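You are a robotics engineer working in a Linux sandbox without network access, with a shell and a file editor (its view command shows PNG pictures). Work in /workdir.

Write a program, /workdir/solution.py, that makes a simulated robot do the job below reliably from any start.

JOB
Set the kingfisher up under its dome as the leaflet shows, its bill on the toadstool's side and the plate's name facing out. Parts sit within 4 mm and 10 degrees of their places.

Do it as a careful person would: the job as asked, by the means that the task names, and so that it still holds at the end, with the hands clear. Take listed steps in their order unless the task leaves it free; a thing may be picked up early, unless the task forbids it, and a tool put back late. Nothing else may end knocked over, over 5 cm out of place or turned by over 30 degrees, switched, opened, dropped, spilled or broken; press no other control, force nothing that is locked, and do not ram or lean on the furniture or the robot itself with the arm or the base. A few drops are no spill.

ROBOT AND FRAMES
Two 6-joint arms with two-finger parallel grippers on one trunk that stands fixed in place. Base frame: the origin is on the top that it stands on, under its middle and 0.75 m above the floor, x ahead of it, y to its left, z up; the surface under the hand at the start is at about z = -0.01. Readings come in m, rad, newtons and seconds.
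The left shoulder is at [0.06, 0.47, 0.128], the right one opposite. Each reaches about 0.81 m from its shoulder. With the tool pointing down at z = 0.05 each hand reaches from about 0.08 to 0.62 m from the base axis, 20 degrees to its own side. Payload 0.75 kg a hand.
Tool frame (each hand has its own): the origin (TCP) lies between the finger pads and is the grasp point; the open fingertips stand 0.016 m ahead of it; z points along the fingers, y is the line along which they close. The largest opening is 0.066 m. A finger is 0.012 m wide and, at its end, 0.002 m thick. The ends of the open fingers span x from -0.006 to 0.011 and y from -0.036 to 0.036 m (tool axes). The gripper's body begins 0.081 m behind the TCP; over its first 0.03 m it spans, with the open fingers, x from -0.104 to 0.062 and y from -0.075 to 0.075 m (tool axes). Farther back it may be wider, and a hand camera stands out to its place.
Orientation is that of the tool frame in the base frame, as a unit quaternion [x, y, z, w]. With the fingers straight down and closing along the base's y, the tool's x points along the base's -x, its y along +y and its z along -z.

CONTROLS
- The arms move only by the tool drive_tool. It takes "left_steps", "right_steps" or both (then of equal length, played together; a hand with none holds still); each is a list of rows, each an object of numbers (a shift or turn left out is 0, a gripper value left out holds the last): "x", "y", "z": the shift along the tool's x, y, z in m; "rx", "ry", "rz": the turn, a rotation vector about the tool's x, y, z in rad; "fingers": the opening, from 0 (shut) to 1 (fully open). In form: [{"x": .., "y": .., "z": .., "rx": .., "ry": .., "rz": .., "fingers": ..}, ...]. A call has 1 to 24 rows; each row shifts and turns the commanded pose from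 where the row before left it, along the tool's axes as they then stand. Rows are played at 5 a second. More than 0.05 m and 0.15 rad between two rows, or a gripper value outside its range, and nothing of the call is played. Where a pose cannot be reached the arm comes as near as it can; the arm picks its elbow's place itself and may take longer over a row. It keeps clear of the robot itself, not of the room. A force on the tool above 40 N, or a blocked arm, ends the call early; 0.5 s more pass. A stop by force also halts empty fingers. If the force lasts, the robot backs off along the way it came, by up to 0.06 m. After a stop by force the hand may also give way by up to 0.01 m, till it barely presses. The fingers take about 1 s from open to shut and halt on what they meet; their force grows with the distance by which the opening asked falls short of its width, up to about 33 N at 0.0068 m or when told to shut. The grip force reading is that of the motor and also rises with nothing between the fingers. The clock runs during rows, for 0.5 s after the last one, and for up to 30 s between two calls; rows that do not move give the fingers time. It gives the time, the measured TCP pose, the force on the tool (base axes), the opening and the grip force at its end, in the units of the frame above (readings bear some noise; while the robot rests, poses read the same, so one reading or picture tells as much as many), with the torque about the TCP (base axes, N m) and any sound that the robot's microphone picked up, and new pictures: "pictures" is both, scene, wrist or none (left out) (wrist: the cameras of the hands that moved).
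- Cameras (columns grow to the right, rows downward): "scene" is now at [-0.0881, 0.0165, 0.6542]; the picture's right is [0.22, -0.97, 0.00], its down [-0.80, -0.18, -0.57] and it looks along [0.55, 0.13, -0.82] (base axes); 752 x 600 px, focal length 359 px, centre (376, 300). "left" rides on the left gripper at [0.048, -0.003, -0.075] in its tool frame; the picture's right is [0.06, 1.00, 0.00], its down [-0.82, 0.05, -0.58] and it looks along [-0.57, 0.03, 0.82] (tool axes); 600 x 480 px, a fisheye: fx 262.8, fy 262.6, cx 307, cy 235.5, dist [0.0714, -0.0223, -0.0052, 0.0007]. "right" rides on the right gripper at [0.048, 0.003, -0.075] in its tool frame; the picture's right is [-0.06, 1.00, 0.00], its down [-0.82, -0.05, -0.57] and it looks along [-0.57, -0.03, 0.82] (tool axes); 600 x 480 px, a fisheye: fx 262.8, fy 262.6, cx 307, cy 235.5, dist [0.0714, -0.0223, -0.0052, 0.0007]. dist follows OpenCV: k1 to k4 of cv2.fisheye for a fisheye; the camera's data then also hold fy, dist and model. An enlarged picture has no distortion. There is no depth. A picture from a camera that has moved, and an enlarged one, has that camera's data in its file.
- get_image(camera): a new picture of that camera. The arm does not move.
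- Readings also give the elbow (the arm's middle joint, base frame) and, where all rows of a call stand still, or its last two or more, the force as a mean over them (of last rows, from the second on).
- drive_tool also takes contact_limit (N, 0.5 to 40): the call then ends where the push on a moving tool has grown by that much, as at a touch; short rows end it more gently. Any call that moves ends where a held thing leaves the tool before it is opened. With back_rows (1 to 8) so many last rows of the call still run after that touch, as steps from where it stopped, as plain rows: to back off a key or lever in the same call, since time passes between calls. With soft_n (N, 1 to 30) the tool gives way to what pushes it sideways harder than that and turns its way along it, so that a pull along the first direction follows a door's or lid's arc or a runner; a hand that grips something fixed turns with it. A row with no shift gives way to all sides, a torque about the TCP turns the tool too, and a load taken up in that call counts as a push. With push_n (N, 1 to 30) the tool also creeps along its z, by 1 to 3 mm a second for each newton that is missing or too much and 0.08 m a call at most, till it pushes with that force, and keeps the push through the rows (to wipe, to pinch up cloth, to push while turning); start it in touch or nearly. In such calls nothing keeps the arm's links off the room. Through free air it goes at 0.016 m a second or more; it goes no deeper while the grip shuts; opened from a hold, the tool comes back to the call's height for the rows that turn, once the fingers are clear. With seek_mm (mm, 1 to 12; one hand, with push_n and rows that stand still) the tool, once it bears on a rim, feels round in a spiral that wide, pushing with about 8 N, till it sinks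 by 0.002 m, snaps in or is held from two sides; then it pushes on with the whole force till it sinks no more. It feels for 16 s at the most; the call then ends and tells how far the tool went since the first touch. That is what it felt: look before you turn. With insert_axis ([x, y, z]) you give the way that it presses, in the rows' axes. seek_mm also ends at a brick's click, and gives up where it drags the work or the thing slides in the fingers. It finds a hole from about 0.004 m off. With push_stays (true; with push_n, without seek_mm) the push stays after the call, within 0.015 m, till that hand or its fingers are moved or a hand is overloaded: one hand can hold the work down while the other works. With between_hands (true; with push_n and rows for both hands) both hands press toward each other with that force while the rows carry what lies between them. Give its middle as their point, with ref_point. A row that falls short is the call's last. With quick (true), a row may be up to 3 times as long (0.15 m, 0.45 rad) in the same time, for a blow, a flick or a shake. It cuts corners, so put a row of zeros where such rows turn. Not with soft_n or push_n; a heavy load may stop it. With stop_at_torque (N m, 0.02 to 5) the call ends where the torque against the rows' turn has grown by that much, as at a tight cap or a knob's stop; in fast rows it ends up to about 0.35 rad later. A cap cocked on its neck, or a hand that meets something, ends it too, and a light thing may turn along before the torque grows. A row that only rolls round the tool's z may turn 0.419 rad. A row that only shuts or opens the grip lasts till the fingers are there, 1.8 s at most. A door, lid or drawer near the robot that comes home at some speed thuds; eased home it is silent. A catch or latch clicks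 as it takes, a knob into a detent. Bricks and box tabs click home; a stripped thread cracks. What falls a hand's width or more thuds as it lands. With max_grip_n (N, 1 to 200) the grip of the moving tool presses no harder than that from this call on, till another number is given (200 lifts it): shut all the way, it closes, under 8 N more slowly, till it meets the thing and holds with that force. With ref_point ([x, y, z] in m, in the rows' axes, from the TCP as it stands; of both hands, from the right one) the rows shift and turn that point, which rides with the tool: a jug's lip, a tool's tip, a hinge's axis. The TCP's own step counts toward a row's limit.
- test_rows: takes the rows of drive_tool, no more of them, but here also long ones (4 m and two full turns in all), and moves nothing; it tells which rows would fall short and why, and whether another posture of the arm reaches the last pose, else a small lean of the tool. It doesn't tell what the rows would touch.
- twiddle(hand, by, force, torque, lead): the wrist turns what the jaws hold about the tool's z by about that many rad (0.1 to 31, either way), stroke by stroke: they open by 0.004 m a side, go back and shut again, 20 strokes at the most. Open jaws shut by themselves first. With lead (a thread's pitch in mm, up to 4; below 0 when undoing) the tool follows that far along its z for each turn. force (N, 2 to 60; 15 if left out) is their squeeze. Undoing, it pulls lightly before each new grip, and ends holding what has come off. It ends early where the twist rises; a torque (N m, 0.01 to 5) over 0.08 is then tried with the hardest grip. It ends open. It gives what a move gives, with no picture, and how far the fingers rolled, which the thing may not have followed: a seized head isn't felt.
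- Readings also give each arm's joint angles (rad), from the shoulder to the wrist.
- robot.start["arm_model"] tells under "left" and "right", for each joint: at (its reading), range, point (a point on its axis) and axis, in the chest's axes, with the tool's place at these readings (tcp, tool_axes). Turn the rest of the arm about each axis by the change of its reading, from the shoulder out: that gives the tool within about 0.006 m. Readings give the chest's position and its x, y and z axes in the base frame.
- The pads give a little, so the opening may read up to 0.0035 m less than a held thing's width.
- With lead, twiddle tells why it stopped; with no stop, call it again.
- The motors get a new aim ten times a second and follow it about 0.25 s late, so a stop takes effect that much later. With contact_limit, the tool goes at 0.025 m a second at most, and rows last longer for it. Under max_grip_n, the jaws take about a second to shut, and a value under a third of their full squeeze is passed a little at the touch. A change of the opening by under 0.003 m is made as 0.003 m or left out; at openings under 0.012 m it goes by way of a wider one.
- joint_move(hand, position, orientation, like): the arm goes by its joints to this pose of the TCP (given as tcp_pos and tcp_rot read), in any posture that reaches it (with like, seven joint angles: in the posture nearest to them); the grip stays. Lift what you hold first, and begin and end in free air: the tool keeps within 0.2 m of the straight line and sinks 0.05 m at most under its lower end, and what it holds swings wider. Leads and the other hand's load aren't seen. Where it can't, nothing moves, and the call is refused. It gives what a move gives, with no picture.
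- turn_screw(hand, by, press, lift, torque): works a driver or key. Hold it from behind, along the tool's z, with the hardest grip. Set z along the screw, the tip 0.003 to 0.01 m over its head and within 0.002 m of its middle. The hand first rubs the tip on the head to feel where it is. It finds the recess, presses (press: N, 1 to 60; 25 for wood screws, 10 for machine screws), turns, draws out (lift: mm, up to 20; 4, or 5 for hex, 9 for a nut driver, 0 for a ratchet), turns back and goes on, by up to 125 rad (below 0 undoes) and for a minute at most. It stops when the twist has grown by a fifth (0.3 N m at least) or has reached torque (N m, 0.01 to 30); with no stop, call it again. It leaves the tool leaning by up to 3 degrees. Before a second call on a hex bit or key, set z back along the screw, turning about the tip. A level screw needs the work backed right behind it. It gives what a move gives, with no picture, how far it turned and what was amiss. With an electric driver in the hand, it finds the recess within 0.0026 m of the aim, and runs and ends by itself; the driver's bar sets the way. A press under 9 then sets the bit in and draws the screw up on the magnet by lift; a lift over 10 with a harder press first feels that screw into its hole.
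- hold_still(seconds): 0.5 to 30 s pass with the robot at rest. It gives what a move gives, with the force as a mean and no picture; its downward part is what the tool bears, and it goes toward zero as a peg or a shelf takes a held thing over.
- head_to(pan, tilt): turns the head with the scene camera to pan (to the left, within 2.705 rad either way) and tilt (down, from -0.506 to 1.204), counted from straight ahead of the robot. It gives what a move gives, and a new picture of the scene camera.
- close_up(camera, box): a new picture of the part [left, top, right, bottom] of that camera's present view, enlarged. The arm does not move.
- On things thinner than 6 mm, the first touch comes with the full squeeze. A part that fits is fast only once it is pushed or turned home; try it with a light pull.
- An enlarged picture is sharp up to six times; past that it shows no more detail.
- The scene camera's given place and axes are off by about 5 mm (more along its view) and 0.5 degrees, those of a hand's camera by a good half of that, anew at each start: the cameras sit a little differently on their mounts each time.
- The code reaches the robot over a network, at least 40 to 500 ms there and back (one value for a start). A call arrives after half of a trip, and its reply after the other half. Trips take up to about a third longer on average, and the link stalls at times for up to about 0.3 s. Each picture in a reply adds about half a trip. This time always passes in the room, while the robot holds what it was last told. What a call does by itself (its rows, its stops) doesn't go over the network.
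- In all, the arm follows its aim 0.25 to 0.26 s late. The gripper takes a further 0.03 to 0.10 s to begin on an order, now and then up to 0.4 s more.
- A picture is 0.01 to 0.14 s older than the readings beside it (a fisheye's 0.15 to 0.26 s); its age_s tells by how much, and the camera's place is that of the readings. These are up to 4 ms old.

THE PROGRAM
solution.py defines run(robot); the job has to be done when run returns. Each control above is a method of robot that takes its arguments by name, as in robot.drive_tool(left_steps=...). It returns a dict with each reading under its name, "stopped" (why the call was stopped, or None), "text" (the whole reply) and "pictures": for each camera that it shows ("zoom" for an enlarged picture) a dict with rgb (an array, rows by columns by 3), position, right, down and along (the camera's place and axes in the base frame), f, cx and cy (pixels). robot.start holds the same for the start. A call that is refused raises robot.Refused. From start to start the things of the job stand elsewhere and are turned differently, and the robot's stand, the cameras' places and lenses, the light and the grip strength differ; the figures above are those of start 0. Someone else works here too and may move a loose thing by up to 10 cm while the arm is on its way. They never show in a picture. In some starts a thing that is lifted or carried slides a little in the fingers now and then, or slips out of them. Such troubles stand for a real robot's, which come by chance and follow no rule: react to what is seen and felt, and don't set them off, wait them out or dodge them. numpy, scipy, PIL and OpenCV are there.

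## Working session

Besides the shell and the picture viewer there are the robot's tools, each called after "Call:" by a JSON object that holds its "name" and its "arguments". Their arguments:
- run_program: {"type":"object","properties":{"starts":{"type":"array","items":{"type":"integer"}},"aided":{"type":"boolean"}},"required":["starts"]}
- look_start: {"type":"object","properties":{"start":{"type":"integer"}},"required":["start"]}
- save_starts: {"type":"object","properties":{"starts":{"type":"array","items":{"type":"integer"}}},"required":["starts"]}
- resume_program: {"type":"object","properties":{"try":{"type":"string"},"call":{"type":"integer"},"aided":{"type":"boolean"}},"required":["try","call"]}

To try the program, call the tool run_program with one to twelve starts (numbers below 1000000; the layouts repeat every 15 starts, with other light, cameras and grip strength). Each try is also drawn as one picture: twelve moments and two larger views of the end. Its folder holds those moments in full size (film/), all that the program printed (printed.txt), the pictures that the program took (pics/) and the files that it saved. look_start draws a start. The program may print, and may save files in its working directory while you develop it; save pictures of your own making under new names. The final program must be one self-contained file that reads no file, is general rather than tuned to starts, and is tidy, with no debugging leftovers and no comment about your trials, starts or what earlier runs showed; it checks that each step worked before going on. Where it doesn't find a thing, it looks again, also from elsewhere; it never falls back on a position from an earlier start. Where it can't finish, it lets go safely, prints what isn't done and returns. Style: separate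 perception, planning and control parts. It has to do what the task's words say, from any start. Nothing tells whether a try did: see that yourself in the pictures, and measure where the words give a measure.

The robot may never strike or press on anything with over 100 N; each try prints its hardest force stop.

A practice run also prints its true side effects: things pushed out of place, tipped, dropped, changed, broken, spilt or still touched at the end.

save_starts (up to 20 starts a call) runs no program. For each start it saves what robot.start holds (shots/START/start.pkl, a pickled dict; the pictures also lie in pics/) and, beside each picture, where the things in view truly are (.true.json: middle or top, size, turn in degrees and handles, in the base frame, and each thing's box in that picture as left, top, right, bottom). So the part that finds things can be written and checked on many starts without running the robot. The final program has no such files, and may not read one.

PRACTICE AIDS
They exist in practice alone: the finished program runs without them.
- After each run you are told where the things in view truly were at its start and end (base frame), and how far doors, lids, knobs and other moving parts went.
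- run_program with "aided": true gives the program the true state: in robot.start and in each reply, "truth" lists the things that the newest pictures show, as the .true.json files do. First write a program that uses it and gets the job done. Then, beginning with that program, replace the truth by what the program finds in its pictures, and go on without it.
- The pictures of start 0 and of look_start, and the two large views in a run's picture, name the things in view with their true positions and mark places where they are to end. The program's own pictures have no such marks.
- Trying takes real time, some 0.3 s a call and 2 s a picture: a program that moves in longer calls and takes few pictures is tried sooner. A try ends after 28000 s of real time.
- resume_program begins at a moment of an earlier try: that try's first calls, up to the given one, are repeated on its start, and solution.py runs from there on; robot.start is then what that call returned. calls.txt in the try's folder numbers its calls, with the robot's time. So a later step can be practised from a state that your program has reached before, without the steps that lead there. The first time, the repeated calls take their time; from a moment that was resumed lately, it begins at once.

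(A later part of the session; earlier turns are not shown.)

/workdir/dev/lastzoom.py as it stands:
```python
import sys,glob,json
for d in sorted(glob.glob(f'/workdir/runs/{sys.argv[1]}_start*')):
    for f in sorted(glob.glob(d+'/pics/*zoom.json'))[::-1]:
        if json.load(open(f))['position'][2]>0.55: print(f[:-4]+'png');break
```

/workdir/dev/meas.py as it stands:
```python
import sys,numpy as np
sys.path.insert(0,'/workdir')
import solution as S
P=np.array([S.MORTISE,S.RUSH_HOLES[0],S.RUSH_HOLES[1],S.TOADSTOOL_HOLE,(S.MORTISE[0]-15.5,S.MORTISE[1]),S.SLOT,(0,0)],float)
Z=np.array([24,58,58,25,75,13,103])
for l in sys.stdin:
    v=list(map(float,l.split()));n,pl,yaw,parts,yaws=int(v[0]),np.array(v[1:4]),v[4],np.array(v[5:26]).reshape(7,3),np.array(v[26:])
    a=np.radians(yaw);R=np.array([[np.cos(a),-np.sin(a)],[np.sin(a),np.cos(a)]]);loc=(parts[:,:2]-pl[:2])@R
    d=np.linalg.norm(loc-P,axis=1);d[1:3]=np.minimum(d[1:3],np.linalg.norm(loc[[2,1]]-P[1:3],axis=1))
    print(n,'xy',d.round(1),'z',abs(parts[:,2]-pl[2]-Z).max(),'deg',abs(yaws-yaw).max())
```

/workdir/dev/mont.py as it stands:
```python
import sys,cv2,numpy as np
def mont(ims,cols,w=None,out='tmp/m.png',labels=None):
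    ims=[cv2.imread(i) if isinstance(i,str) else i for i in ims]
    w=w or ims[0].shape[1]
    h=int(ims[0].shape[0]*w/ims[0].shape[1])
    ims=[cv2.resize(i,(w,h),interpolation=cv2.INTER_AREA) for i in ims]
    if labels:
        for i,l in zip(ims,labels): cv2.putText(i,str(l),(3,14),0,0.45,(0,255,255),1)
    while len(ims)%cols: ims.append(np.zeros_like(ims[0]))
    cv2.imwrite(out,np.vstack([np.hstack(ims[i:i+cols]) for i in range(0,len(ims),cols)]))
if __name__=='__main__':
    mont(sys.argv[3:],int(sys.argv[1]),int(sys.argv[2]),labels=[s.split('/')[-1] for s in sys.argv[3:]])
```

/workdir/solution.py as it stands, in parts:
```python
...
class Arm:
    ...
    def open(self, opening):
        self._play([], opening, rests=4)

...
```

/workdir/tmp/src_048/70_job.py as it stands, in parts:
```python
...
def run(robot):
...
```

```bash
cd /workdir; python3 dev/meas.py <<'E'
217 318 67 13 -87 318 61 37 355 43 71 353 91 71 279 85 38 317 77 88 240 63 26 318 68 116 -87 -87 -87
223 315 31 9 -88 316 25 33 353 6 67 351 54 67 277 50 34 316 41 84 237 28 22 317 30 112 -88 -88 -87
224 333 145 7 -91 333 140 31 369 119 65 370 167 65 296 166 32 333 155 82 255 146 20 334 143 110 -91 -91 -91
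225 335 99 7 -94 335 93 30 369 71 65 372 119 65 298 121 31 336 109 81 257 104 19 335 98 109 -94 -94 -94
226 333 118 11 -92 333 111 34 368 90 69 370 138 69 296 139 35 334 127 86 255 121 23 334 116 113 -92 -92 -93
227 302 146 7 -90 302 140 31 338 120 65 338 167 65 264 166 32 302 156 82 224 146 20 304 146 110 -90 -90 -90
228 335 143 9 -92 334 137 32 370 115 67 372 164 67 298 164 33 335 153 83 257 145 21 336 142 111 -91 -91 -91
229 303 68 11 -84 303 62 34 342 46 69 337 94 69 263 84 35 302 78 86 226 60 23 305 68 113 -84 -84 -83
230 336 118 10 -93 336 112 34 371 90 68 374 138 68 300 140 35 337 128 85 258 122 23 336 117 113 -93 -93 -92
231 318 110 15 -92 318 104 38 353 83 73 355 131 73 281 131 39 318 120 90 240 113 27 318 109 117 -92 -92 -92
232 318 67 5 -87 318 61 29 355 43 63 353 91 63 279 85 30 317 77 80 240 63 18 319 66 108 -87 -87 -87
233 173 91 7 -129 170 86 30 185 48 65 215 85 65 156 130 31 180 98 82 112 139 19 173 92 109 -128 -128 -129
E
for s in 217 223 224 225 226 227 228 229 230 231 232 233; do echo -n "$s: img@ "; grep -E "get_image|head_to" runs/048_start$s/calls.txt | awk 'NR>2{printf $1" "}'; echo -n " | test@ "; grep test_rows runs/048_start$s/calls.txt | awk '$1!=p+1{printf $1" "}{p=$1}'; echo; done; python3 dev/mont.py 4 380 $(python3 dev/lastzoom.py 048)
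```

```text
217 xy [0.3 0.2 0.3 0.  0.7 0.4 1. ] z 0.0 deg 0.0
223 xy [0.8 0.8 1.1 0.8 1.4 0.5 2.2] z 0.0 deg 1.0
224 xy [1.  0.9 0.8 0.7 0.5 0.6 2.2] z 0.0 deg 0.0
225 xy [0.4 0.7 0.5 0.8 0.6 0.6 1. ] z 1.0 deg 0.0
226 xy [1.  0.8 0.8 0.4 0.8 0.5 2.2] z 1.0 deg 1.0
227 xy [0.  1.  0.  0.  0.5 0.5 2. ] z 0.0 deg 0.0
228 xy [0.8 0.4 0.8 0.4 0.6 0.9 1.4] z 1.0 deg 1.0
229 xy [0.6 0.6 0.5 0.1 0.6 1.1 2. ] z 1.0 deg 1.0
230 xy [0.3 0.9 0.4 0.9 0.7 0.4 1. ] z 0.0 deg 1.0
231 xy [0.2 0.4 0.3 0.4 0.6 0.5 1. ] z 1.0 deg 0.0
232 xy [0.3 0.2 0.3 0.  0.7 0.4 1.4] z 0.0 deg 0.0
233 xy [0.8 0.5 0.4 0.5 1.1 1.4 1. ] z 1.0 deg 1.0
217: img@  | test@ 16 52 87 118 150 193 223 
223: img@  | test@ 16 57 96 156 190 233 265 
224: img@  | test@ 16 54 90 135 170 206 239 
225: img@ 263  | test@ 16 50 83 113 149 198 237 271 
226: img@  | test@ 16 53 101 133 169 241 273 
227: img@ 175  | test@ 16 51 90 122 153 181 226 258 
228: img@  | test@ 16 52 95 129 165 212 248 
229: img@ 33  | test@ 16 39 71 107 145 177 221 254 
230: img@ 25  | test@ 16 32 90 135 168 208 275 311 
231: img@ 196  | test@ 16 60 96 135 174 202 248 278 
232: img@  | test@ 16 52 102 135 170 236 286 
233: img@ 26 52 301  | test@ 16 33 58 97 134 170 210 249 292 308 
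```

View /workdir/tmp/m.png

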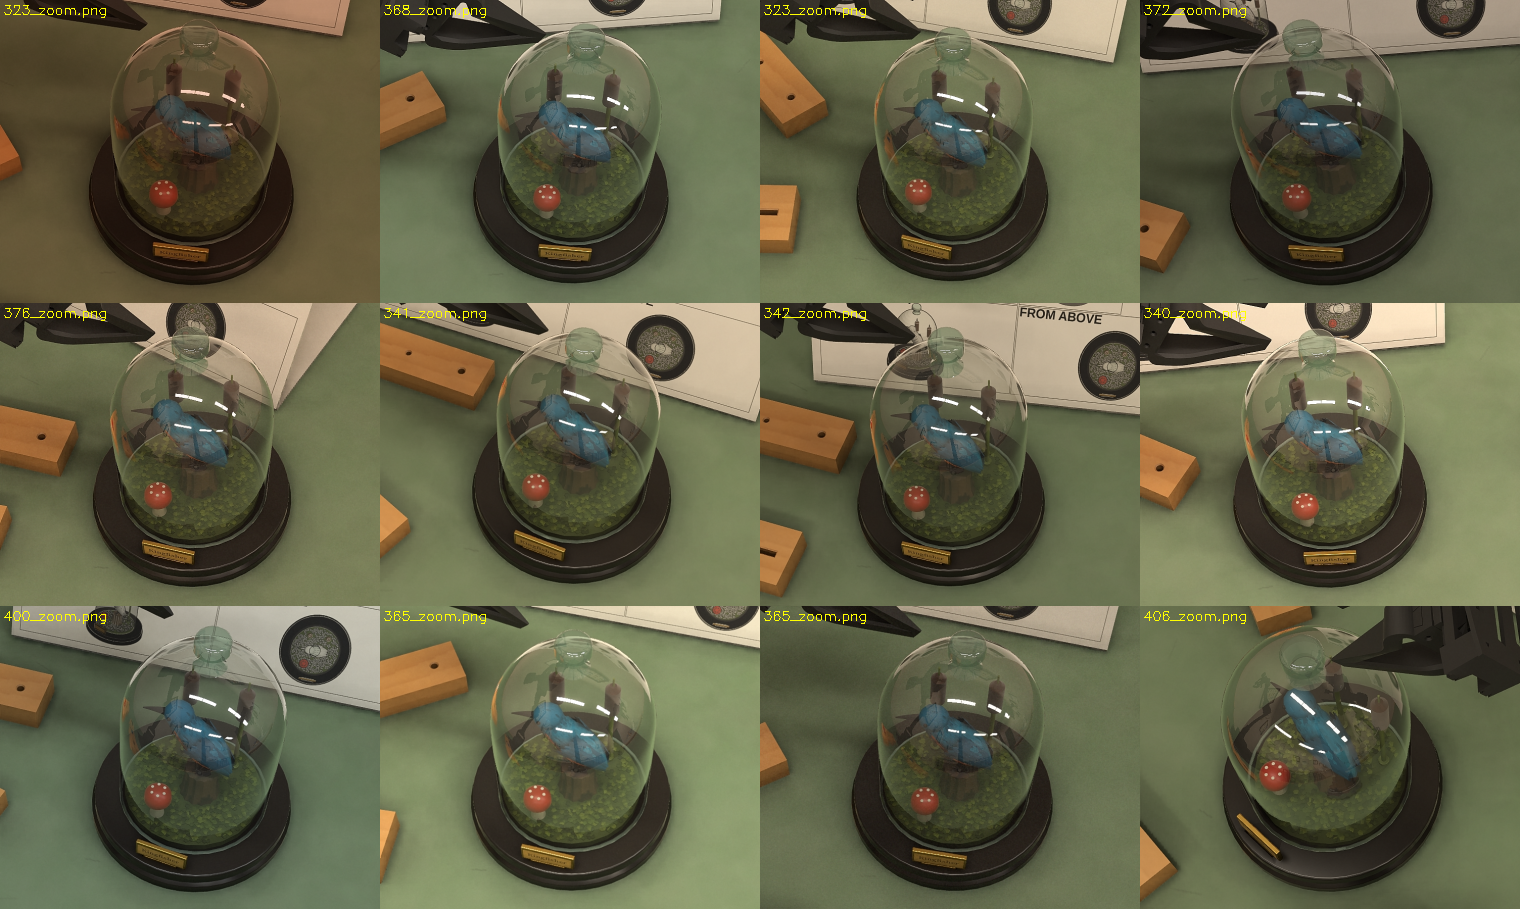

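```bash
cd /workdir; for p in "225 237 264" "230 16 26" "233 16 27" "233 292 302"; do set -- $p; echo -n "$1: "; sed -n "$2,$3p" runs/048_start$1/calls.txt | awk '{printf substr($4,1,1)}'; echo; done; python3 - <<'E'
import glob,subprocess
fs=[]
for s,k,n in ((225,2,6),(230,2,1),(233,2,1),(233,4,2)):
    P=sorted(glob.glob(f'/workdir/runs/048_start{s}/pics/*.png'));i=[j for j,f in enumerate(P) if 'scene' in f and '000_' not in f][k];fs+=P[i-n:i]
subprocess.run(['python3','dev/mont.py','5','290']+fs)
E
```

```text
225: tdddcddcddddcddcdddddddddjgc
230: tdddcdddjgc
233: ttttddcddjgc
233: tdddcdddjgc
```

View /workdir/tmp/m.png

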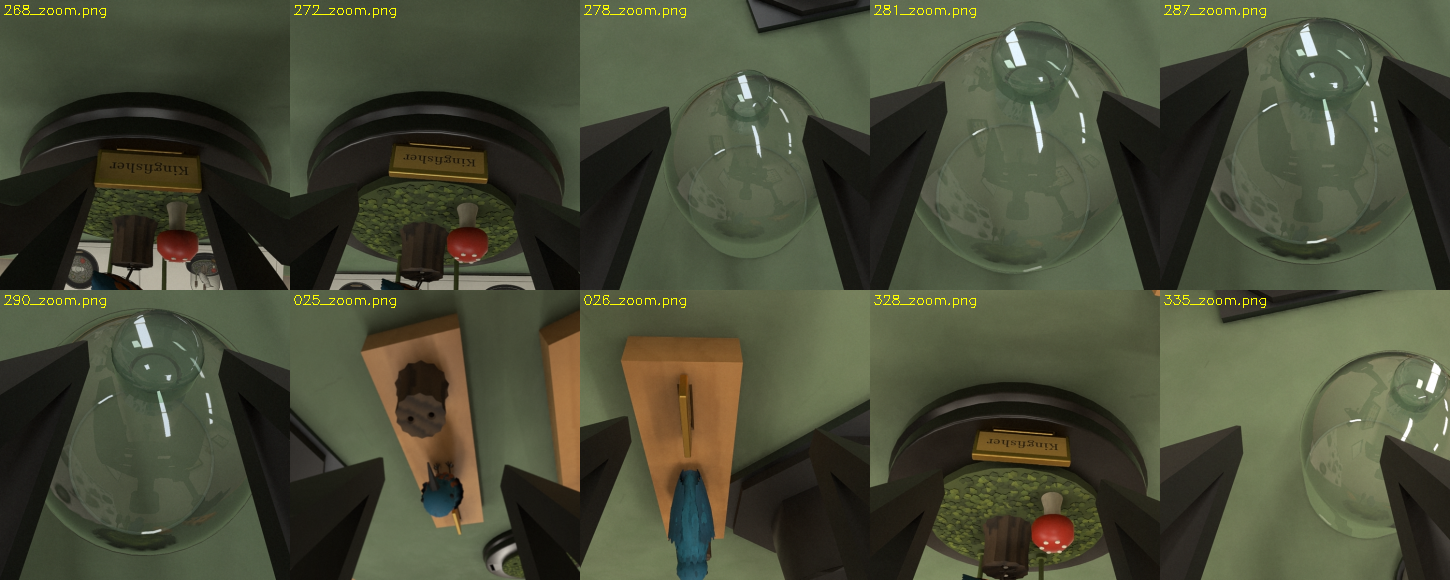

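```bash
cd /workdir; sed -n "252,263p" runs/048_start225/calls.txt | tr '\n' ';'; ls runs/048_start225/film | tr '\n' ' '; python3 - <<'E'
import glob,cv2,numpy as np
P=sorted(glob.glob('/workdir/runs/048_start225/pics/*scene.png'))[2:4]+sorted(glob.glob('/workdir/runs/048_start225/film/*'))[8:10];print([p[-14:] for p in P])
cv2.imwrite('/workdir/tmp/m.png',np.hstack([cv2.resize(cv2.imread(p),(752,600))[100:420,240:620] for p in P]))
E
```

```text
252 384.5 s close_up;253 387.1 s drive_tool;254 389.2 s drive_tool;255 390.9 s drive_tool;256 392.3 s drive_tool;257 393.8 s drive_tool;258 397.5 s drive_tool;259 399.6 s drive_tool;260 405.2 s drive_tool;261 407.6 s drive_tool;262 408.6 s joint_move;263 408.8 s get_image;00_0s.png 01_17s.png 02_38s.png 03_71s.png 04_98s.png 05_128s.png 06_165s.png 07_207s.png 08_260s.png 09_340s.png 10_409s.png 11_503s.png ['/011_scene.png', '/302_scene.png', 'lm/08_260s.png', 'lm/09_340s.png']
```

View /workdir/tmp/m.png

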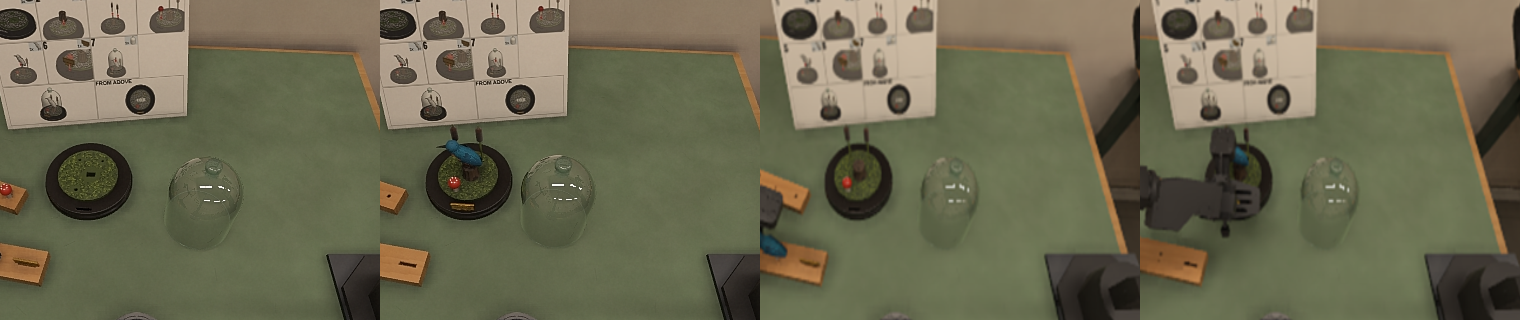

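Call:
{"name": "run_program", "arguments": {"starts": [234,235,236,237,238,239,240,241,242,243,245,246]}}

```text
start 234: the program ran to its end; ended at 456 s after 317 calls; force stops 0; side effects: none; picture: runs/049_start234/film.png
truly, at the start (base frame, m): stump middle [0.22, 0.447, 0.031], turned -97.0 degrees; bulrush middle [0.387, 0.37, 0.065], turned -130.0 degrees; bulrush middle [0.348, 0.324, 0.065], turned -130.0 degrees; toadstool middle [0.309, 0.278, 0.032], turned -130.0 degrees; wired kingfisher middle [0.213, 0.388, 0.05], turned -97.0 degrees; kingfisher plate middle [0.203, 0.298, 0.027], turned -97.0 degrees; knobbed dome middle [0.262, -0.104, 0.093], turned -126.0 degrees; bird block middle [0.212, 0.373, 0.01], turned -97.0 degrees; groundwork block middle [0.348, 0.324, 0.01], turned -130.0 degrees; mossy plinth middle [0.334, 0.132, 0.013], turned -92.0 degrees; kingfisher leaflet middle [0.578, 0.14, 0.131], turned -93.0 degrees
truly, at the end (base frame, m): stump middle [0.334, 0.126, 0.037], turned -92.0 degrees; bulrush middle [0.369, 0.104, 0.071], turned -167.0 degrees; bulrush middle [0.371, 0.152, 0.071], turned -152.0 degrees; toadstool middle [0.297, 0.153, 0.038], turned -152.0 degrees; wired kingfisher middle [0.335, 0.142, 0.088], turned -92.0 degrees; kingfisher plate middle [0.256, 0.135, 0.026], turned -91.0 degrees; knobbed dome middle [0.336, 0.131, 0.116], turned -96.0 degrees; bird block middle [0.213, 0.372, 0.01], turned -97.0 degrees; groundwork block middle [0.349, 0.325, 0.01], turned -130.0 degrees
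The kingfisher stands under its dome.

start 235: the program ran to its end; ended at 432 s after 302 calls; force stops 0; side effects: none; picture: runs/049_start235/film.png
truly, at the start (base frame, m): stump middle [0.189, 0.361, 0.025], turned -90.0 degrees; bulrush middle [0.375, 0.385, 0.06], turned -124.0 degrees; bulrush middle [0.341, 0.336, 0.06], turned -124.0 degrees; toadstool middle [0.307, 0.286, 0.026], turned -124.0 degrees; wired kingfisher middle [0.189, 0.302, 0.045], turned -90.0 degrees; kingfisher plate middle [0.188, 0.211, 0.021], turned -90.0 degrees; knobbed dome middle [0.285, -0.086, 0.087], turned -78.0 degrees; mossy plinth middle [0.323, 0.117, 0.008], turned -95.0 degrees; kingfisher leaflet middle [0.578, 0.112, 0.126], turned -101.0 degrees; groundwork block middle [0.341, 0.336, 0.005], turned -124.0 degrees; bird block middle [0.188, 0.286, 0.005], turned -90.0 degrees
truly, at the end (base frame, m): stump middle [0.324, 0.11, 0.031], turned -96.0 degrees; bulrush middle [0.357, 0.086, 0.066], turned -154.0 degrees; bulrush middle [0.362, 0.134, 0.066], turned -140.0 degrees; toadstool middle [0.288, 0.14, 0.032], turned -141.0 degrees; wired kingfisher middle [0.326, 0.126, 0.083], turned -96.0 degrees; kingfisher plate middle [0.246, 0.124, 0.02], turned -95.0 degrees; knobbed dome middle [0.325, 0.114, 0.11], turned -81.0 degrees; groundwork block middle [0.34, 0.335, 0.005], turned -124.0 degrees; bird block middle [0.188, 0.287, 0.005], turned -90.0 degrees
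The kingfisher stands under its dome.

start 236: the program ran to its end; ended at 556 s after 311 calls; force stops 0; side effects: none; picture: runs/049_start236/film.png
truly, at the start (base frame, m): stump middle [0.206, 0.464, 0.031], turned -82.0 degrees; bulrush middle [0.336, 0.422, 0.065], turned -87.0 degrees; bulrush middle [0.339, 0.363, 0.065], turned -87.0 degrees; toadstool middle [0.342, 0.303, 0.032], turned -87.0 degrees; wired kingfisher middle [0.213, 0.405, 0.05], turned -82.0 degrees; kingfisher plate middle [0.225, 0.315, 0.027], turned -82.0 degrees; knobbed dome middle [0.284, -0.04, 0.093], turned -81.0 degrees; bird block middle [0.215, 0.39, 0.01], turned -82.0 degrees; groundwork block middle [0.339, 0.363, 0.01], turned -87.0 degrees; mossy plinth middle [0.284, 0.156, 0.013], turned -84.0 degrees; kingfisher leaflet middle [0.593, 0.25, 0.131], turned -79.0 degrees
truly, at the end (base frame, m): stump middle [0.285, 0.15, 0.037], turned -83.0 degrees; bulrush middle [0.323, 0.134, 0.071], turned -129.0 degrees; bulrush middle [0.318, 0.182, 0.071], turned -112.0 degrees; toadstool middle [0.244, 0.172, 0.038], turned -114.0 degrees; wired kingfisher middle [0.283, 0.166, 0.088], turned -83.0 degrees; kingfisher plate middle [0.206, 0.148, 0.026], turned -83.0 degrees; knobbed dome middle [0.285, 0.155, 0.116], turned -62.0 degrees; groundwork block middle [0.339, 0.361, 0.01], turned -88.0 degrees; bird block middle [0.215, 0.39, 0.01], turned -83.0 degrees; kingfisher leaflet middle [0.593, 0.25, 0.131], turned -79.0 degrees
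The kingfisher stands under its dome.

start 237: the program ran to its end; ended at 553 s after 304 calls; force stops 0; side effects: none; picture: runs/049_start237/film.png
truly, at the start (base frame, m): stump middle [0.135, 0.273, 0.025], turned -90.0 degrees; bulrush middle [0.306, 0.347, 0.06], turned -81.0 degrees; bulrush middle [0.316, 0.288, 0.06], turned -81.0 degrees; toadstool middle [0.325, 0.228, 0.026], turned -81.0 degrees; wired kingfisher middle [0.135, 0.213, 0.044], turned -90.0 degrees; kingfisher plate middle [0.135, 0.123, 0.021], turned -90.0 degrees; knobbed dome middle [0.251, -0.141, 0.087], turned -75.0 degrees; mossy plinth middle [0.302, 0.078, 0.008], turned -85.0 degrees; groundwork block middle [0.316, 0.288, 0.005], turned -81.0 degrees; kingfisher leaflet middle [0.542, 0.185, 0.125], turned -97.0 degrees; bird block middle [0.135, 0.198, 0.005], turned -90.0 degrees
truly, at the end (base frame, m): stump middle [0.303, 0.071, 0.031], turned -86.0 degrees; bulrush middle [0.34, 0.054, 0.066], turned -116.0 degrees; bulrush middle [0.336, 0.102, 0.066], turned -101.0 degrees; toadstool middle [0.262, 0.094, 0.032], turned -108.0 degrees; wired kingfisher middle [0.301, 0.087, 0.082], turned -86.0 degrees; kingfisher plate middle [0.224, 0.07, 0.02], turned -85.0 degrees; knobbed dome middle [0.3, 0.078, 0.11], turned -56.0 degrees; groundwork block middle [0.316, 0.287, 0.005], turned -81.0 degrees
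The kingfisher stands under its dome.

start 238: the program ran to its end; ended at 480 s after 297 calls; force stops 0; side effects: none; picture: runs/049_start238/film.png
truly, at the start (base frame, m): stump middle [0.139, 0.291, 0.024], turned -103.0 degrees; bulrush middle [0.319, 0.295, 0.058], turned -53.0 degrees; bulrush middle [0.355, 0.247, 0.058], turned -53.0 degrees; toadstool middle [0.392, 0.199, 0.025], turned -53.0 degrees; wired kingfisher middle [0.126, 0.234, 0.043], turned -103.0 degrees; kingfisher plate middle [0.106, 0.145, 0.02], turned -103.0 degrees; knobbed dome middle [0.236, -0.162, 0.086], turned -79.0 degrees; mossy plinth middle [0.315, 0.031, 0.006], turned -88.0 degrees; groundwork block middle [0.355, 0.247, 0.003], turned -53.0 degrees; bird block middle [0.122, 0.218, 0.003], turned -103.0 degrees; kingfisher leaflet middle [0.599, 0.127, 0.124], turned -76.0 degrees
truly, at the end (base frame, m): stump middle [0.315, 0.025, 0.03], turned -88.0 degrees; bulrush middle [0.352, 0.006, 0.064], turned -73.0 degrees; bulrush middle [0.35, 0.055, 0.064], turned -72.0 degrees; toadstool middle [0.277, 0.05, 0.031], turned -87.0 degrees; wired kingfisher middle [0.315, 0.041, 0.081], turned -88.0 degrees; kingfisher plate middle [0.237, 0.029, 0.019], turned -88.0 degrees; knobbed dome middle [0.316, 0.03, 0.109], turned -77.0 degrees; groundwork block middle [0.354, 0.247, 0.003], turned -53.0 degrees
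The kingfisher stands under its dome.

start 239: the program ran to its end; ended at 536 s after 341 calls; force stops 0; side effects: none; picture: runs/049_start239/film.png
truly, at the start (base frame, m): stump middle [0.219, 0.452, 0.024], turned -76.0 degrees; bulrush middle [0.464, 0.429, 0.058], turned -127.0 degrees; bulrush middle [0.428, 0.381, 0.058], turned -127.0 degrees; toadstool middle [0.393, 0.333, 0.025], turned -127.0 degrees; wired kingfisher middle [0.233, 0.395, 0.043], turned -76.0 degrees; kingfisher plate middle [0.255, 0.307, 0.02], turned -76.0 degrees; knobbed dome middle [0.28, -0.055, 0.086], turned -86.0 degrees; bird block middle [0.237, 0.379, 0.003], turned -76.0 degrees; groundwork block middle [0.428, 0.381, 0.003], turned -127.0 degrees; mossy plinth middle [0.333, 0.145, 0.006], turned -91.0 degrees; kingfisher leaflet middle [0.633, 0.239, 0.124], turned -88.0 degrees
truly, at the end (base frame, m): stump middle [0.334, 0.14, 0.03], turned -91.0 degrees; bulrush middle [0.369, 0.118, 0.064], turned -166.0 degrees; bulrush middle [0.369, 0.167, 0.064], turned -166.0 degrees; toadstool middle [0.296, 0.167, 0.031], turned -167.0 degrees; wired kingfisher middle [0.334, 0.156, 0.081], turned -91.0 degrees; kingfisher plate middle [0.255, 0.147, 0.019], turned -92.0 degrees; knobbed dome middle [0.332, 0.146, 0.109], turned -68.0 degrees; bird block middle [0.237, 0.38, 0.003], turned -76.0 degrees; groundwork block middle [0.428, 0.381, 0.003], turned -127.0 degrees
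The kingfisher stands under its dome.

start 240: the program ran to its end; ended at 431 s after 313 calls; force stops 0; side effects: none; picture: runs/049_start240/film.png
truly, at the start (base frame, m): stump middle [0.17, 0.345, 0.027], turned -101.0 degrees; bulrush middle [0.326, 0.369, 0.062], turned -109.0 degrees; bulrush middle [0.306, 0.312, 0.062], turned -109.0 degrees; toadstool middle [0.287, 0.255, 0.028], turned -109.0 degrees; wired kingfisher middle [0.159, 0.287, 0.047], turned -101.0 degrees; kingfisher plate middle [0.142, 0.197, 0.023], turned -101.0 degrees; knobbed dome middle [0.246, -0.123, 0.089], turned -120.0 degrees; groundwork block middle [0.306, 0.312, 0.007], turned -109.0 degrees; bird block middle [0.156, 0.271, 0.007], turned -101.0 degrees
truly, at the end (base frame, m): stump middle [0.335, 0.093, 0.033], turned -93.0 degrees; bulrush middle [0.369, 0.071, 0.068], turned -140.0 degrees; bulrush middle [0.372, 0.119, 0.068], turned -125.0 degrees; toadstool middle [0.298, 0.122, 0.034], turned -107.0 degrees; wired kingfisher middle [0.336, 0.109, 0.085], turned -93.0 degrees; kingfisher plate middle [0.257, 0.104, 0.022], turned -93.0 degrees; knobbed dome middle [0.334, 0.099, 0.112], turned -107.0 degrees; groundwork block middle [0.309, 0.311, 0.007], turned -107.0 degrees; bird block middle [0.156, 0.272, 0.007], turned -100.0 degrees
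The kingfisher stands under its dome.

start 241: the program ran to its end; ended at 472 s after 339 calls; force stops 0; side effects: none; picture: runs/049_start241/film.png
truly, at the start (base frame, m): stump middle [0.248, 0.455, 0.027], turned -90.0 degrees; bulrush middle [0.367, 0.389, 0.061], turned -94.0 degrees; bulrush middle [0.363, 0.329, 0.061], turned -94.0 degrees; toadstool middle [0.36, 0.269, 0.028], turned -94.0 degrees; wired kingfisher middle [0.248, 0.395, 0.046], turned -90.0 degrees; kingfisher plate middle [0.248, 0.305, 0.023], turned -90.0 degrees; knobbed dome middle [0.272, -0.092, 0.089], turned -129.0 degrees; mossy plinth middle [0.333, 0.118, 0.009], turned -92.0 degrees; groundwork block middle [0.363, 0.329, 0.006], turned -94.0 degrees; bird block middle [0.248, 0.38, 0.006], turned -90.0 degrees; kingfisher leaflet middle [0.617, 0.22, 0.127], turned -111.0 degrees
truly, at the end (base frame, m): stump middle [0.332, 0.111, 0.033], turned -93.0 degrees; bulrush middle [0.368, 0.09, 0.067], turned -128.0 degrees; bulrush middle [0.37, 0.138, 0.067], turned -123.0 degrees; toadstool middle [0.296, 0.14, 0.034], turned -108.0 degrees; wired kingfisher middle [0.333, 0.127, 0.084], turned -93.0 degrees; kingfisher plate middle [0.255, 0.121, 0.022], turned -92.0 degrees; knobbed dome middle [0.334, 0.119, 0.112], turned -112.0 degrees; bird block middle [0.247, 0.38, 0.006], turned -90.0 degrees; groundwork block middle [0.364, 0.328, 0.006], turned -94.0 degrees
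The kingfisher stands under its dome.

start 242: the program ran to its end; ended at 500 s after 311 calls; force stops 0; side effects: none; picture: runs/049_start242/film.png
truly, at the start (base frame, m): stump middle [0.216, 0.459, 0.027], turned -110.0 degrees; bulrush middle [0.382, 0.413, 0.061], turned -91.0 degrees; bulrush middle [0.381, 0.353, 0.061], turned -91.0 degrees; toadstool middle [0.38, 0.293, 0.028], turned -91.0 degrees; wired kingfisher middle [0.196, 0.404, 0.046], turned -110.0 degrees; kingfisher plate middle [0.164, 0.319, 0.023], turned -110.0 degrees; knobbed dome middle [0.259, -0.097, 0.089], turned -64.0 degrees; groundwork block middle [0.381, 0.353, 0.006], turned -91.0 degrees; bird block middle [0.19, 0.389, 0.006], turned -110.0 degrees; kingfisher leaflet middle [0.539, 0.218, 0.127], turned -89.0 degrees; mossy plinth middle [0.302, 0.146, 0.009], turned -90.0 degrees
truly, at the end (base frame, m): stump middle [0.302, 0.14, 0.033], turned -91.0 degrees; bulrush middle [0.338, 0.12, 0.067], turned -136.0 degrees; bulrush middle [0.338, 0.168, 0.067], turned -121.0 degrees; toadstool middle [0.264, 0.167, 0.034], turned -121.0 degrees; wired kingfisher middle [0.303, 0.156, 0.084], turned -91.0 degrees; kingfisher plate middle [0.224, 0.146, 0.022], turned -90.0 degrees; knobbed dome middle [0.302, 0.145, 0.112], turned -51.0 degrees; groundwork block middle [0.381, 0.353, 0.006], turned -91.0 degrees; bird block middle [0.213, 0.376, 0.006], turned -110.0 degrees
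The kingfisher stands under its dome.

start 243: the program ran to its end; ended at 424 s after 291 calls; force stops 0; side effects: none; picture: runs/049_start243/film.png
truly, at the start (base frame, m): stump middle [0.24, 0.448, 0.024], turned -94.0 degrees; bulrush middle [0.377, 0.404, 0.059], turned -94.0 degrees; bulrush middle [0.373, 0.344, 0.059], turned -94.0 degrees; toadstool middle [0.369, 0.285, 0.025], turned -94.0 degrees; wired kingfisher middle [0.236, 0.389, 0.044], turned -94.0 degrees; kingfisher plate middle [0.229, 0.298, 0.02], turned -94.0 degrees; knobbed dome middle [0.268, -0.046, 0.086], turned -85.0 degrees; bird block middle [0.234, 0.373, 0.004], turned -94.0 degrees; groundwork block middle [0.373, 0.344, 0.004], turned -94.0 degrees; mossy plinth middle [0.335, 0.143, 0.007], turned -92.0 degrees
truly, at the end (base frame, m): stump middle [0.335, 0.137, 0.03], turned -91.0 degrees; bulrush middle [0.37, 0.116, 0.065], turned -122.0 degrees; bulrush middle [0.372, 0.164, 0.065], turned -121.0 degrees; toadstool middle [0.298, 0.164, 0.031], turned -102.0 degrees; wired kingfisher middle [0.335, 0.153, 0.082], turned -91.0 degrees; kingfisher plate middle [0.257, 0.146, 0.019], turned -91.0 degrees; knobbed dome middle [0.334, 0.143, 0.109], turned -70.0 degrees; bird block middle [0.233, 0.374, 0.004], turned -95.0 degrees; groundwork block middle [0.374, 0.343, 0.004], turned -94.0 degrees
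The kingfisher stands under its dome.

start 245: the program ran to its end; ended at 465 s after 288 calls; force stops 0; side effects: none; picture: runs/049_start245/film.png
truly, at the start (base frame, m): stump middle [0.28, 0.462, 0.025], turned -100.0 degrees; bulrush middle [0.388, 0.435, 0.059], turned -86.0 degrees; bulrush middle [0.393, 0.375, 0.059], turned -86.0 degrees; toadstool middle [0.397, 0.315, 0.026], turned -86.0 degrees; wired kingfisher middle [0.27, 0.403, 0.044], turned -100.0 degrees; kingfisher plate middle [0.255, 0.314, 0.021], turned -100.0 degrees; knobbed dome middle [0.181, -0.064, 0.087], turned -85.0 degrees; bird block middle [0.268, 0.388, 0.004], turned -100.0 degrees; groundwork block middle [0.393, 0.375, 0.004], turned -86.0 degrees; mossy plinth middle [0.336, 0.118, 0.007], turned -93.0 degrees
truly, at the end (base frame, m): stump middle [0.336, 0.113, 0.031], turned -92.0 degrees; bulrush middle [0.371, 0.091, 0.065], turned -123.0 degrees; bulrush middle [0.373, 0.139, 0.065], turned -108.0 degrees; toadstool middle [0.299, 0.141, 0.032], turned -107.0 degrees; wired kingfisher middle [0.337, 0.128, 0.082], turned -92.0 degrees; kingfisher plate middle [0.258, 0.123, 0.02], turned -93.0 degrees; knobbed dome middle [0.336, 0.118, 0.11], turned -71.0 degrees; bird block middle [0.269, 0.388, 0.004], turned -100.0 degrees; groundwork block middle [0.394, 0.376, 0.004], turned -86.0 degrees
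The kingfisher stands under its dome.

start 246: the program ran to its end; ended at 502 s after 327 calls; force stops 0; side effects: none; picture: runs/049_start246/film.png
truly, at the start (base frame, m): stump middle [0.195, 0.449, 0.023], turned -87.0 degrees; bulrush middle [0.361, 0.374, 0.057], turned -55.0 degrees; bulrush middle [0.396, 0.324, 0.057], turned -55.0 degrees; toadstool middle [0.43, 0.275, 0.024], turned -55.0 degrees; wired kingfisher middle [0.198, 0.39, 0.042], turned -87.0 degrees; kingfisher plate middle [0.202, 0.299, 0.019], turned -87.0 degrees; knobbed dome middle [0.212, -0.064, 0.085], turned -93.0 degrees; groundwork block middle [0.396, 0.324, 0.002], turned -55.0 degrees; bird block middle [0.199, 0.374, 0.002], turned -87.0 degrees; mossy plinth middle [0.318, 0.11, 0.005], turned -92.0 degrees
truly, at the end (base frame, m): stump middle [0.317, 0.104, 0.029], turned -92.0 degrees; bulrush middle [0.353, 0.083, 0.063], turned -93.0 degrees; bulrush middle [0.355, 0.131, 0.063], turned -77.0 degrees; toadstool middle [0.281, 0.131, 0.03], turned -93.0 degrees; wired kingfisher middle [0.318, 0.12, 0.08], turned -92.0 degrees; kingfisher plate middle [0.24, 0.113, 0.018], turned -92.0 degrees; knobbed dome middle [0.317, 0.11, 0.108], turned -77.0 degrees; bird block middle [0.224, 0.367, 0.002], turned -86.0 degrees; groundwork block middle [0.395, 0.323, 0.002], turned -55.0 degrees
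The kingfisher stands under its dome.
```

```bash
cd /workdir; python3 dev/meas.py <<'E'
234 334 132 13 -92 334 126 37 369 104 71 371 152 71 297 153 38 335 142 88 256 135 26 336 131 116 -92 -92 -91
235 323 117 8 -95 324 110 31 357 86 66 362 134 66 288 140 32 326 126 83 246 124 20 325 114 110 -96 -96 -95
236 284 156 13 -84 285 150 37 323 134 71 318 182 71 244 172 38 283 166 88 206 148 26 285 155 116 -83 -83 -83
237 302 78 8 -85 303 71 31 340 54 66 336 102 66 262 94 32 301 87 82 224 70 20 300 78 110 -86 -86 -85
238 315 31 6 -88 315 25 30 352 6 64 350 55 64 277 50 31 315 41 81 237 29 19 316 30 109 -88 -88 -88
239 333 145 6 -91 334 140 30 369 118 64 369 167 64 296 167 31 334 156 81 255 147 19 332 146 109 -91 -91 -92
240 335 99 10 -94 335 93 33 369 71 68 372 119 68 298 122 34 336 109 85 257 104 22 334 99 112 -93 -93 -93
241 333 118 9 -92 332 111 33 368 90 67 370 138 67 296 140 34 333 127 84 255 121 22 334 119 112 -93 -93 -92
242 302 146 9 -90 302 140 33 338 120 67 338 168 67 264 167 34 303 156 84 224 146 22 302 145 112 -91 -91 -90
243 335 143 7 -92 335 137 30 370 116 65 372 164 65 298 164 31 335 153 82 257 146 19 334 143 109 -91 -91 -91
245 336 118 7 -93 336 113 31 371 91 65 373 139 65 299 141 32 337 128 82 258 123 20 336 118 110 -92 -92 -93
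246 318 110 5 -92 317 104 29 353 83 63 355 131 63 281 131 30 318 120 80 240 113 18 317 110 108 -92 -92 -92
E
for d in runs/049_start*; do echo -n "${d#*start}: "; awk '{c=substr($4,1,1); if(c=="t")s=""; s=s c; if(c=="g"&&$1>12) printf "@"$1" "s"  "}' $d/calls.txt; echo; done; cmp solution.py tmp/final_048.py && echo same; grep -nE "open\(|import |truth|DEV" solution.py | grep -v "arm.open\|def open"; python3 dev/mont.py 4 340 $(python3 dev/lastzoom.py 049)
```

```text
234 xy [0.2 0.8 0.8 0.4 0.8 0.5 2.2] z 0.0 deg 1.0
235 xy [1.8 2.2 2.  1.1 2.2 1.2 3.6] z 1.0 deg 1.0
236 xy [0.4 0.6 0.5 0.1 0.6 0.2 1.4] z 0.0 deg 1.0
237 xy [1.1 1.1 1.2 0.7 0.5 1.2 2. ] z 1.0 deg 1.0
238 xy [0.2 0.8 0.3 0.8 0.6 0.9 1.4] z 0.0 deg 0.0
239 xy [1.5 0.7 0.6 1.5 1.7 0.8 1.4] z 0.0 deg 1.0
240 xy [0.4 0.7 0.5 0.6 0.6 0.6 1. ] z 1.0 deg 1.0
241 xy [1.3 0.8 0.8 0.7 0.6 0.5 1.4] z 0.0 deg 1.0
242 xy [0.  0.  0.  1.  1.1 0.5 1. ] z 0.0 deg 1.0
243 xy [0.2 0.4 0.3 0.4 0.6 0.5 1. ] z 1.0 deg 1.0
245 xy [1.  0.9 0.9 1.  0.7 1.  0. ] z 0.0 deg 1.0
246 xy [0.8 0.4 0.3 0.4 0.6 0.5 1. ] z 0.0 deg 0.0
234: 
235: 
236: @256 tddcddcddjg  
237: 
238: 
239: @255 tddcddcdddjg  
240: 
241: 
242: @177 tddcddcdddddcdddddjg  
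243: 
245: 
246: @33 tddcddcddcdddddjg  
same
8:import contextlib
9:import itertools
10:from dataclasses import dataclass, replace
12:import cv2
13:import numpy as np
14:from scipy.ndimage import gaussian_filter1d, uniform_filter1d
15:from scipy.spatial import ConvexHull
16:from scipy.spatial.transform import Rotation
```

View /workdir/tmp/m.png

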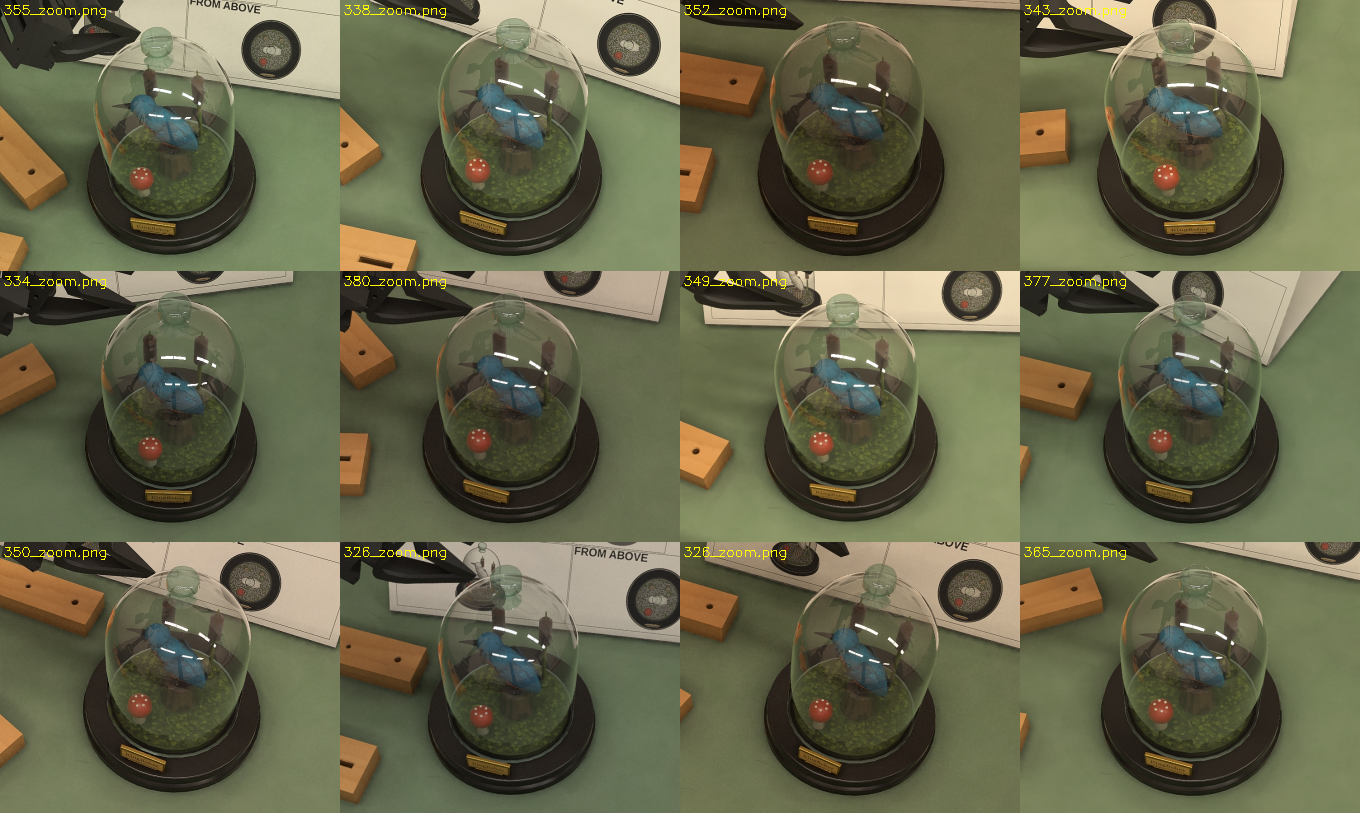

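```bash
cd /workdir && cmp solution.py tmp/final_048.py && echo "identical to tested build" && python3 -c "import ast;ast.parse(open('solution.py').read());print('parses')" && wc -l solution.py && grep -nE "open\(|pickle|np\.load|imread|imwrite|truth|DEV" solution.py | head
```

```text
identical to tested build
parses
2180 solution.py
1801:    def open(self, opening):
1977:            self.arm.open(opening)
2006:            self.arm.open(FULL_OPENING)
2025:            self.arm.open(opening)
2048:        self.arm.open(step.grips[0].opening(20))
2052:            self.arm.open(step.grips[0].opening(20))
2082:        self.arm.open(self.grip.opening(20))
2110:        self.arm.open(self.grip.opening(self.grip.play))
```

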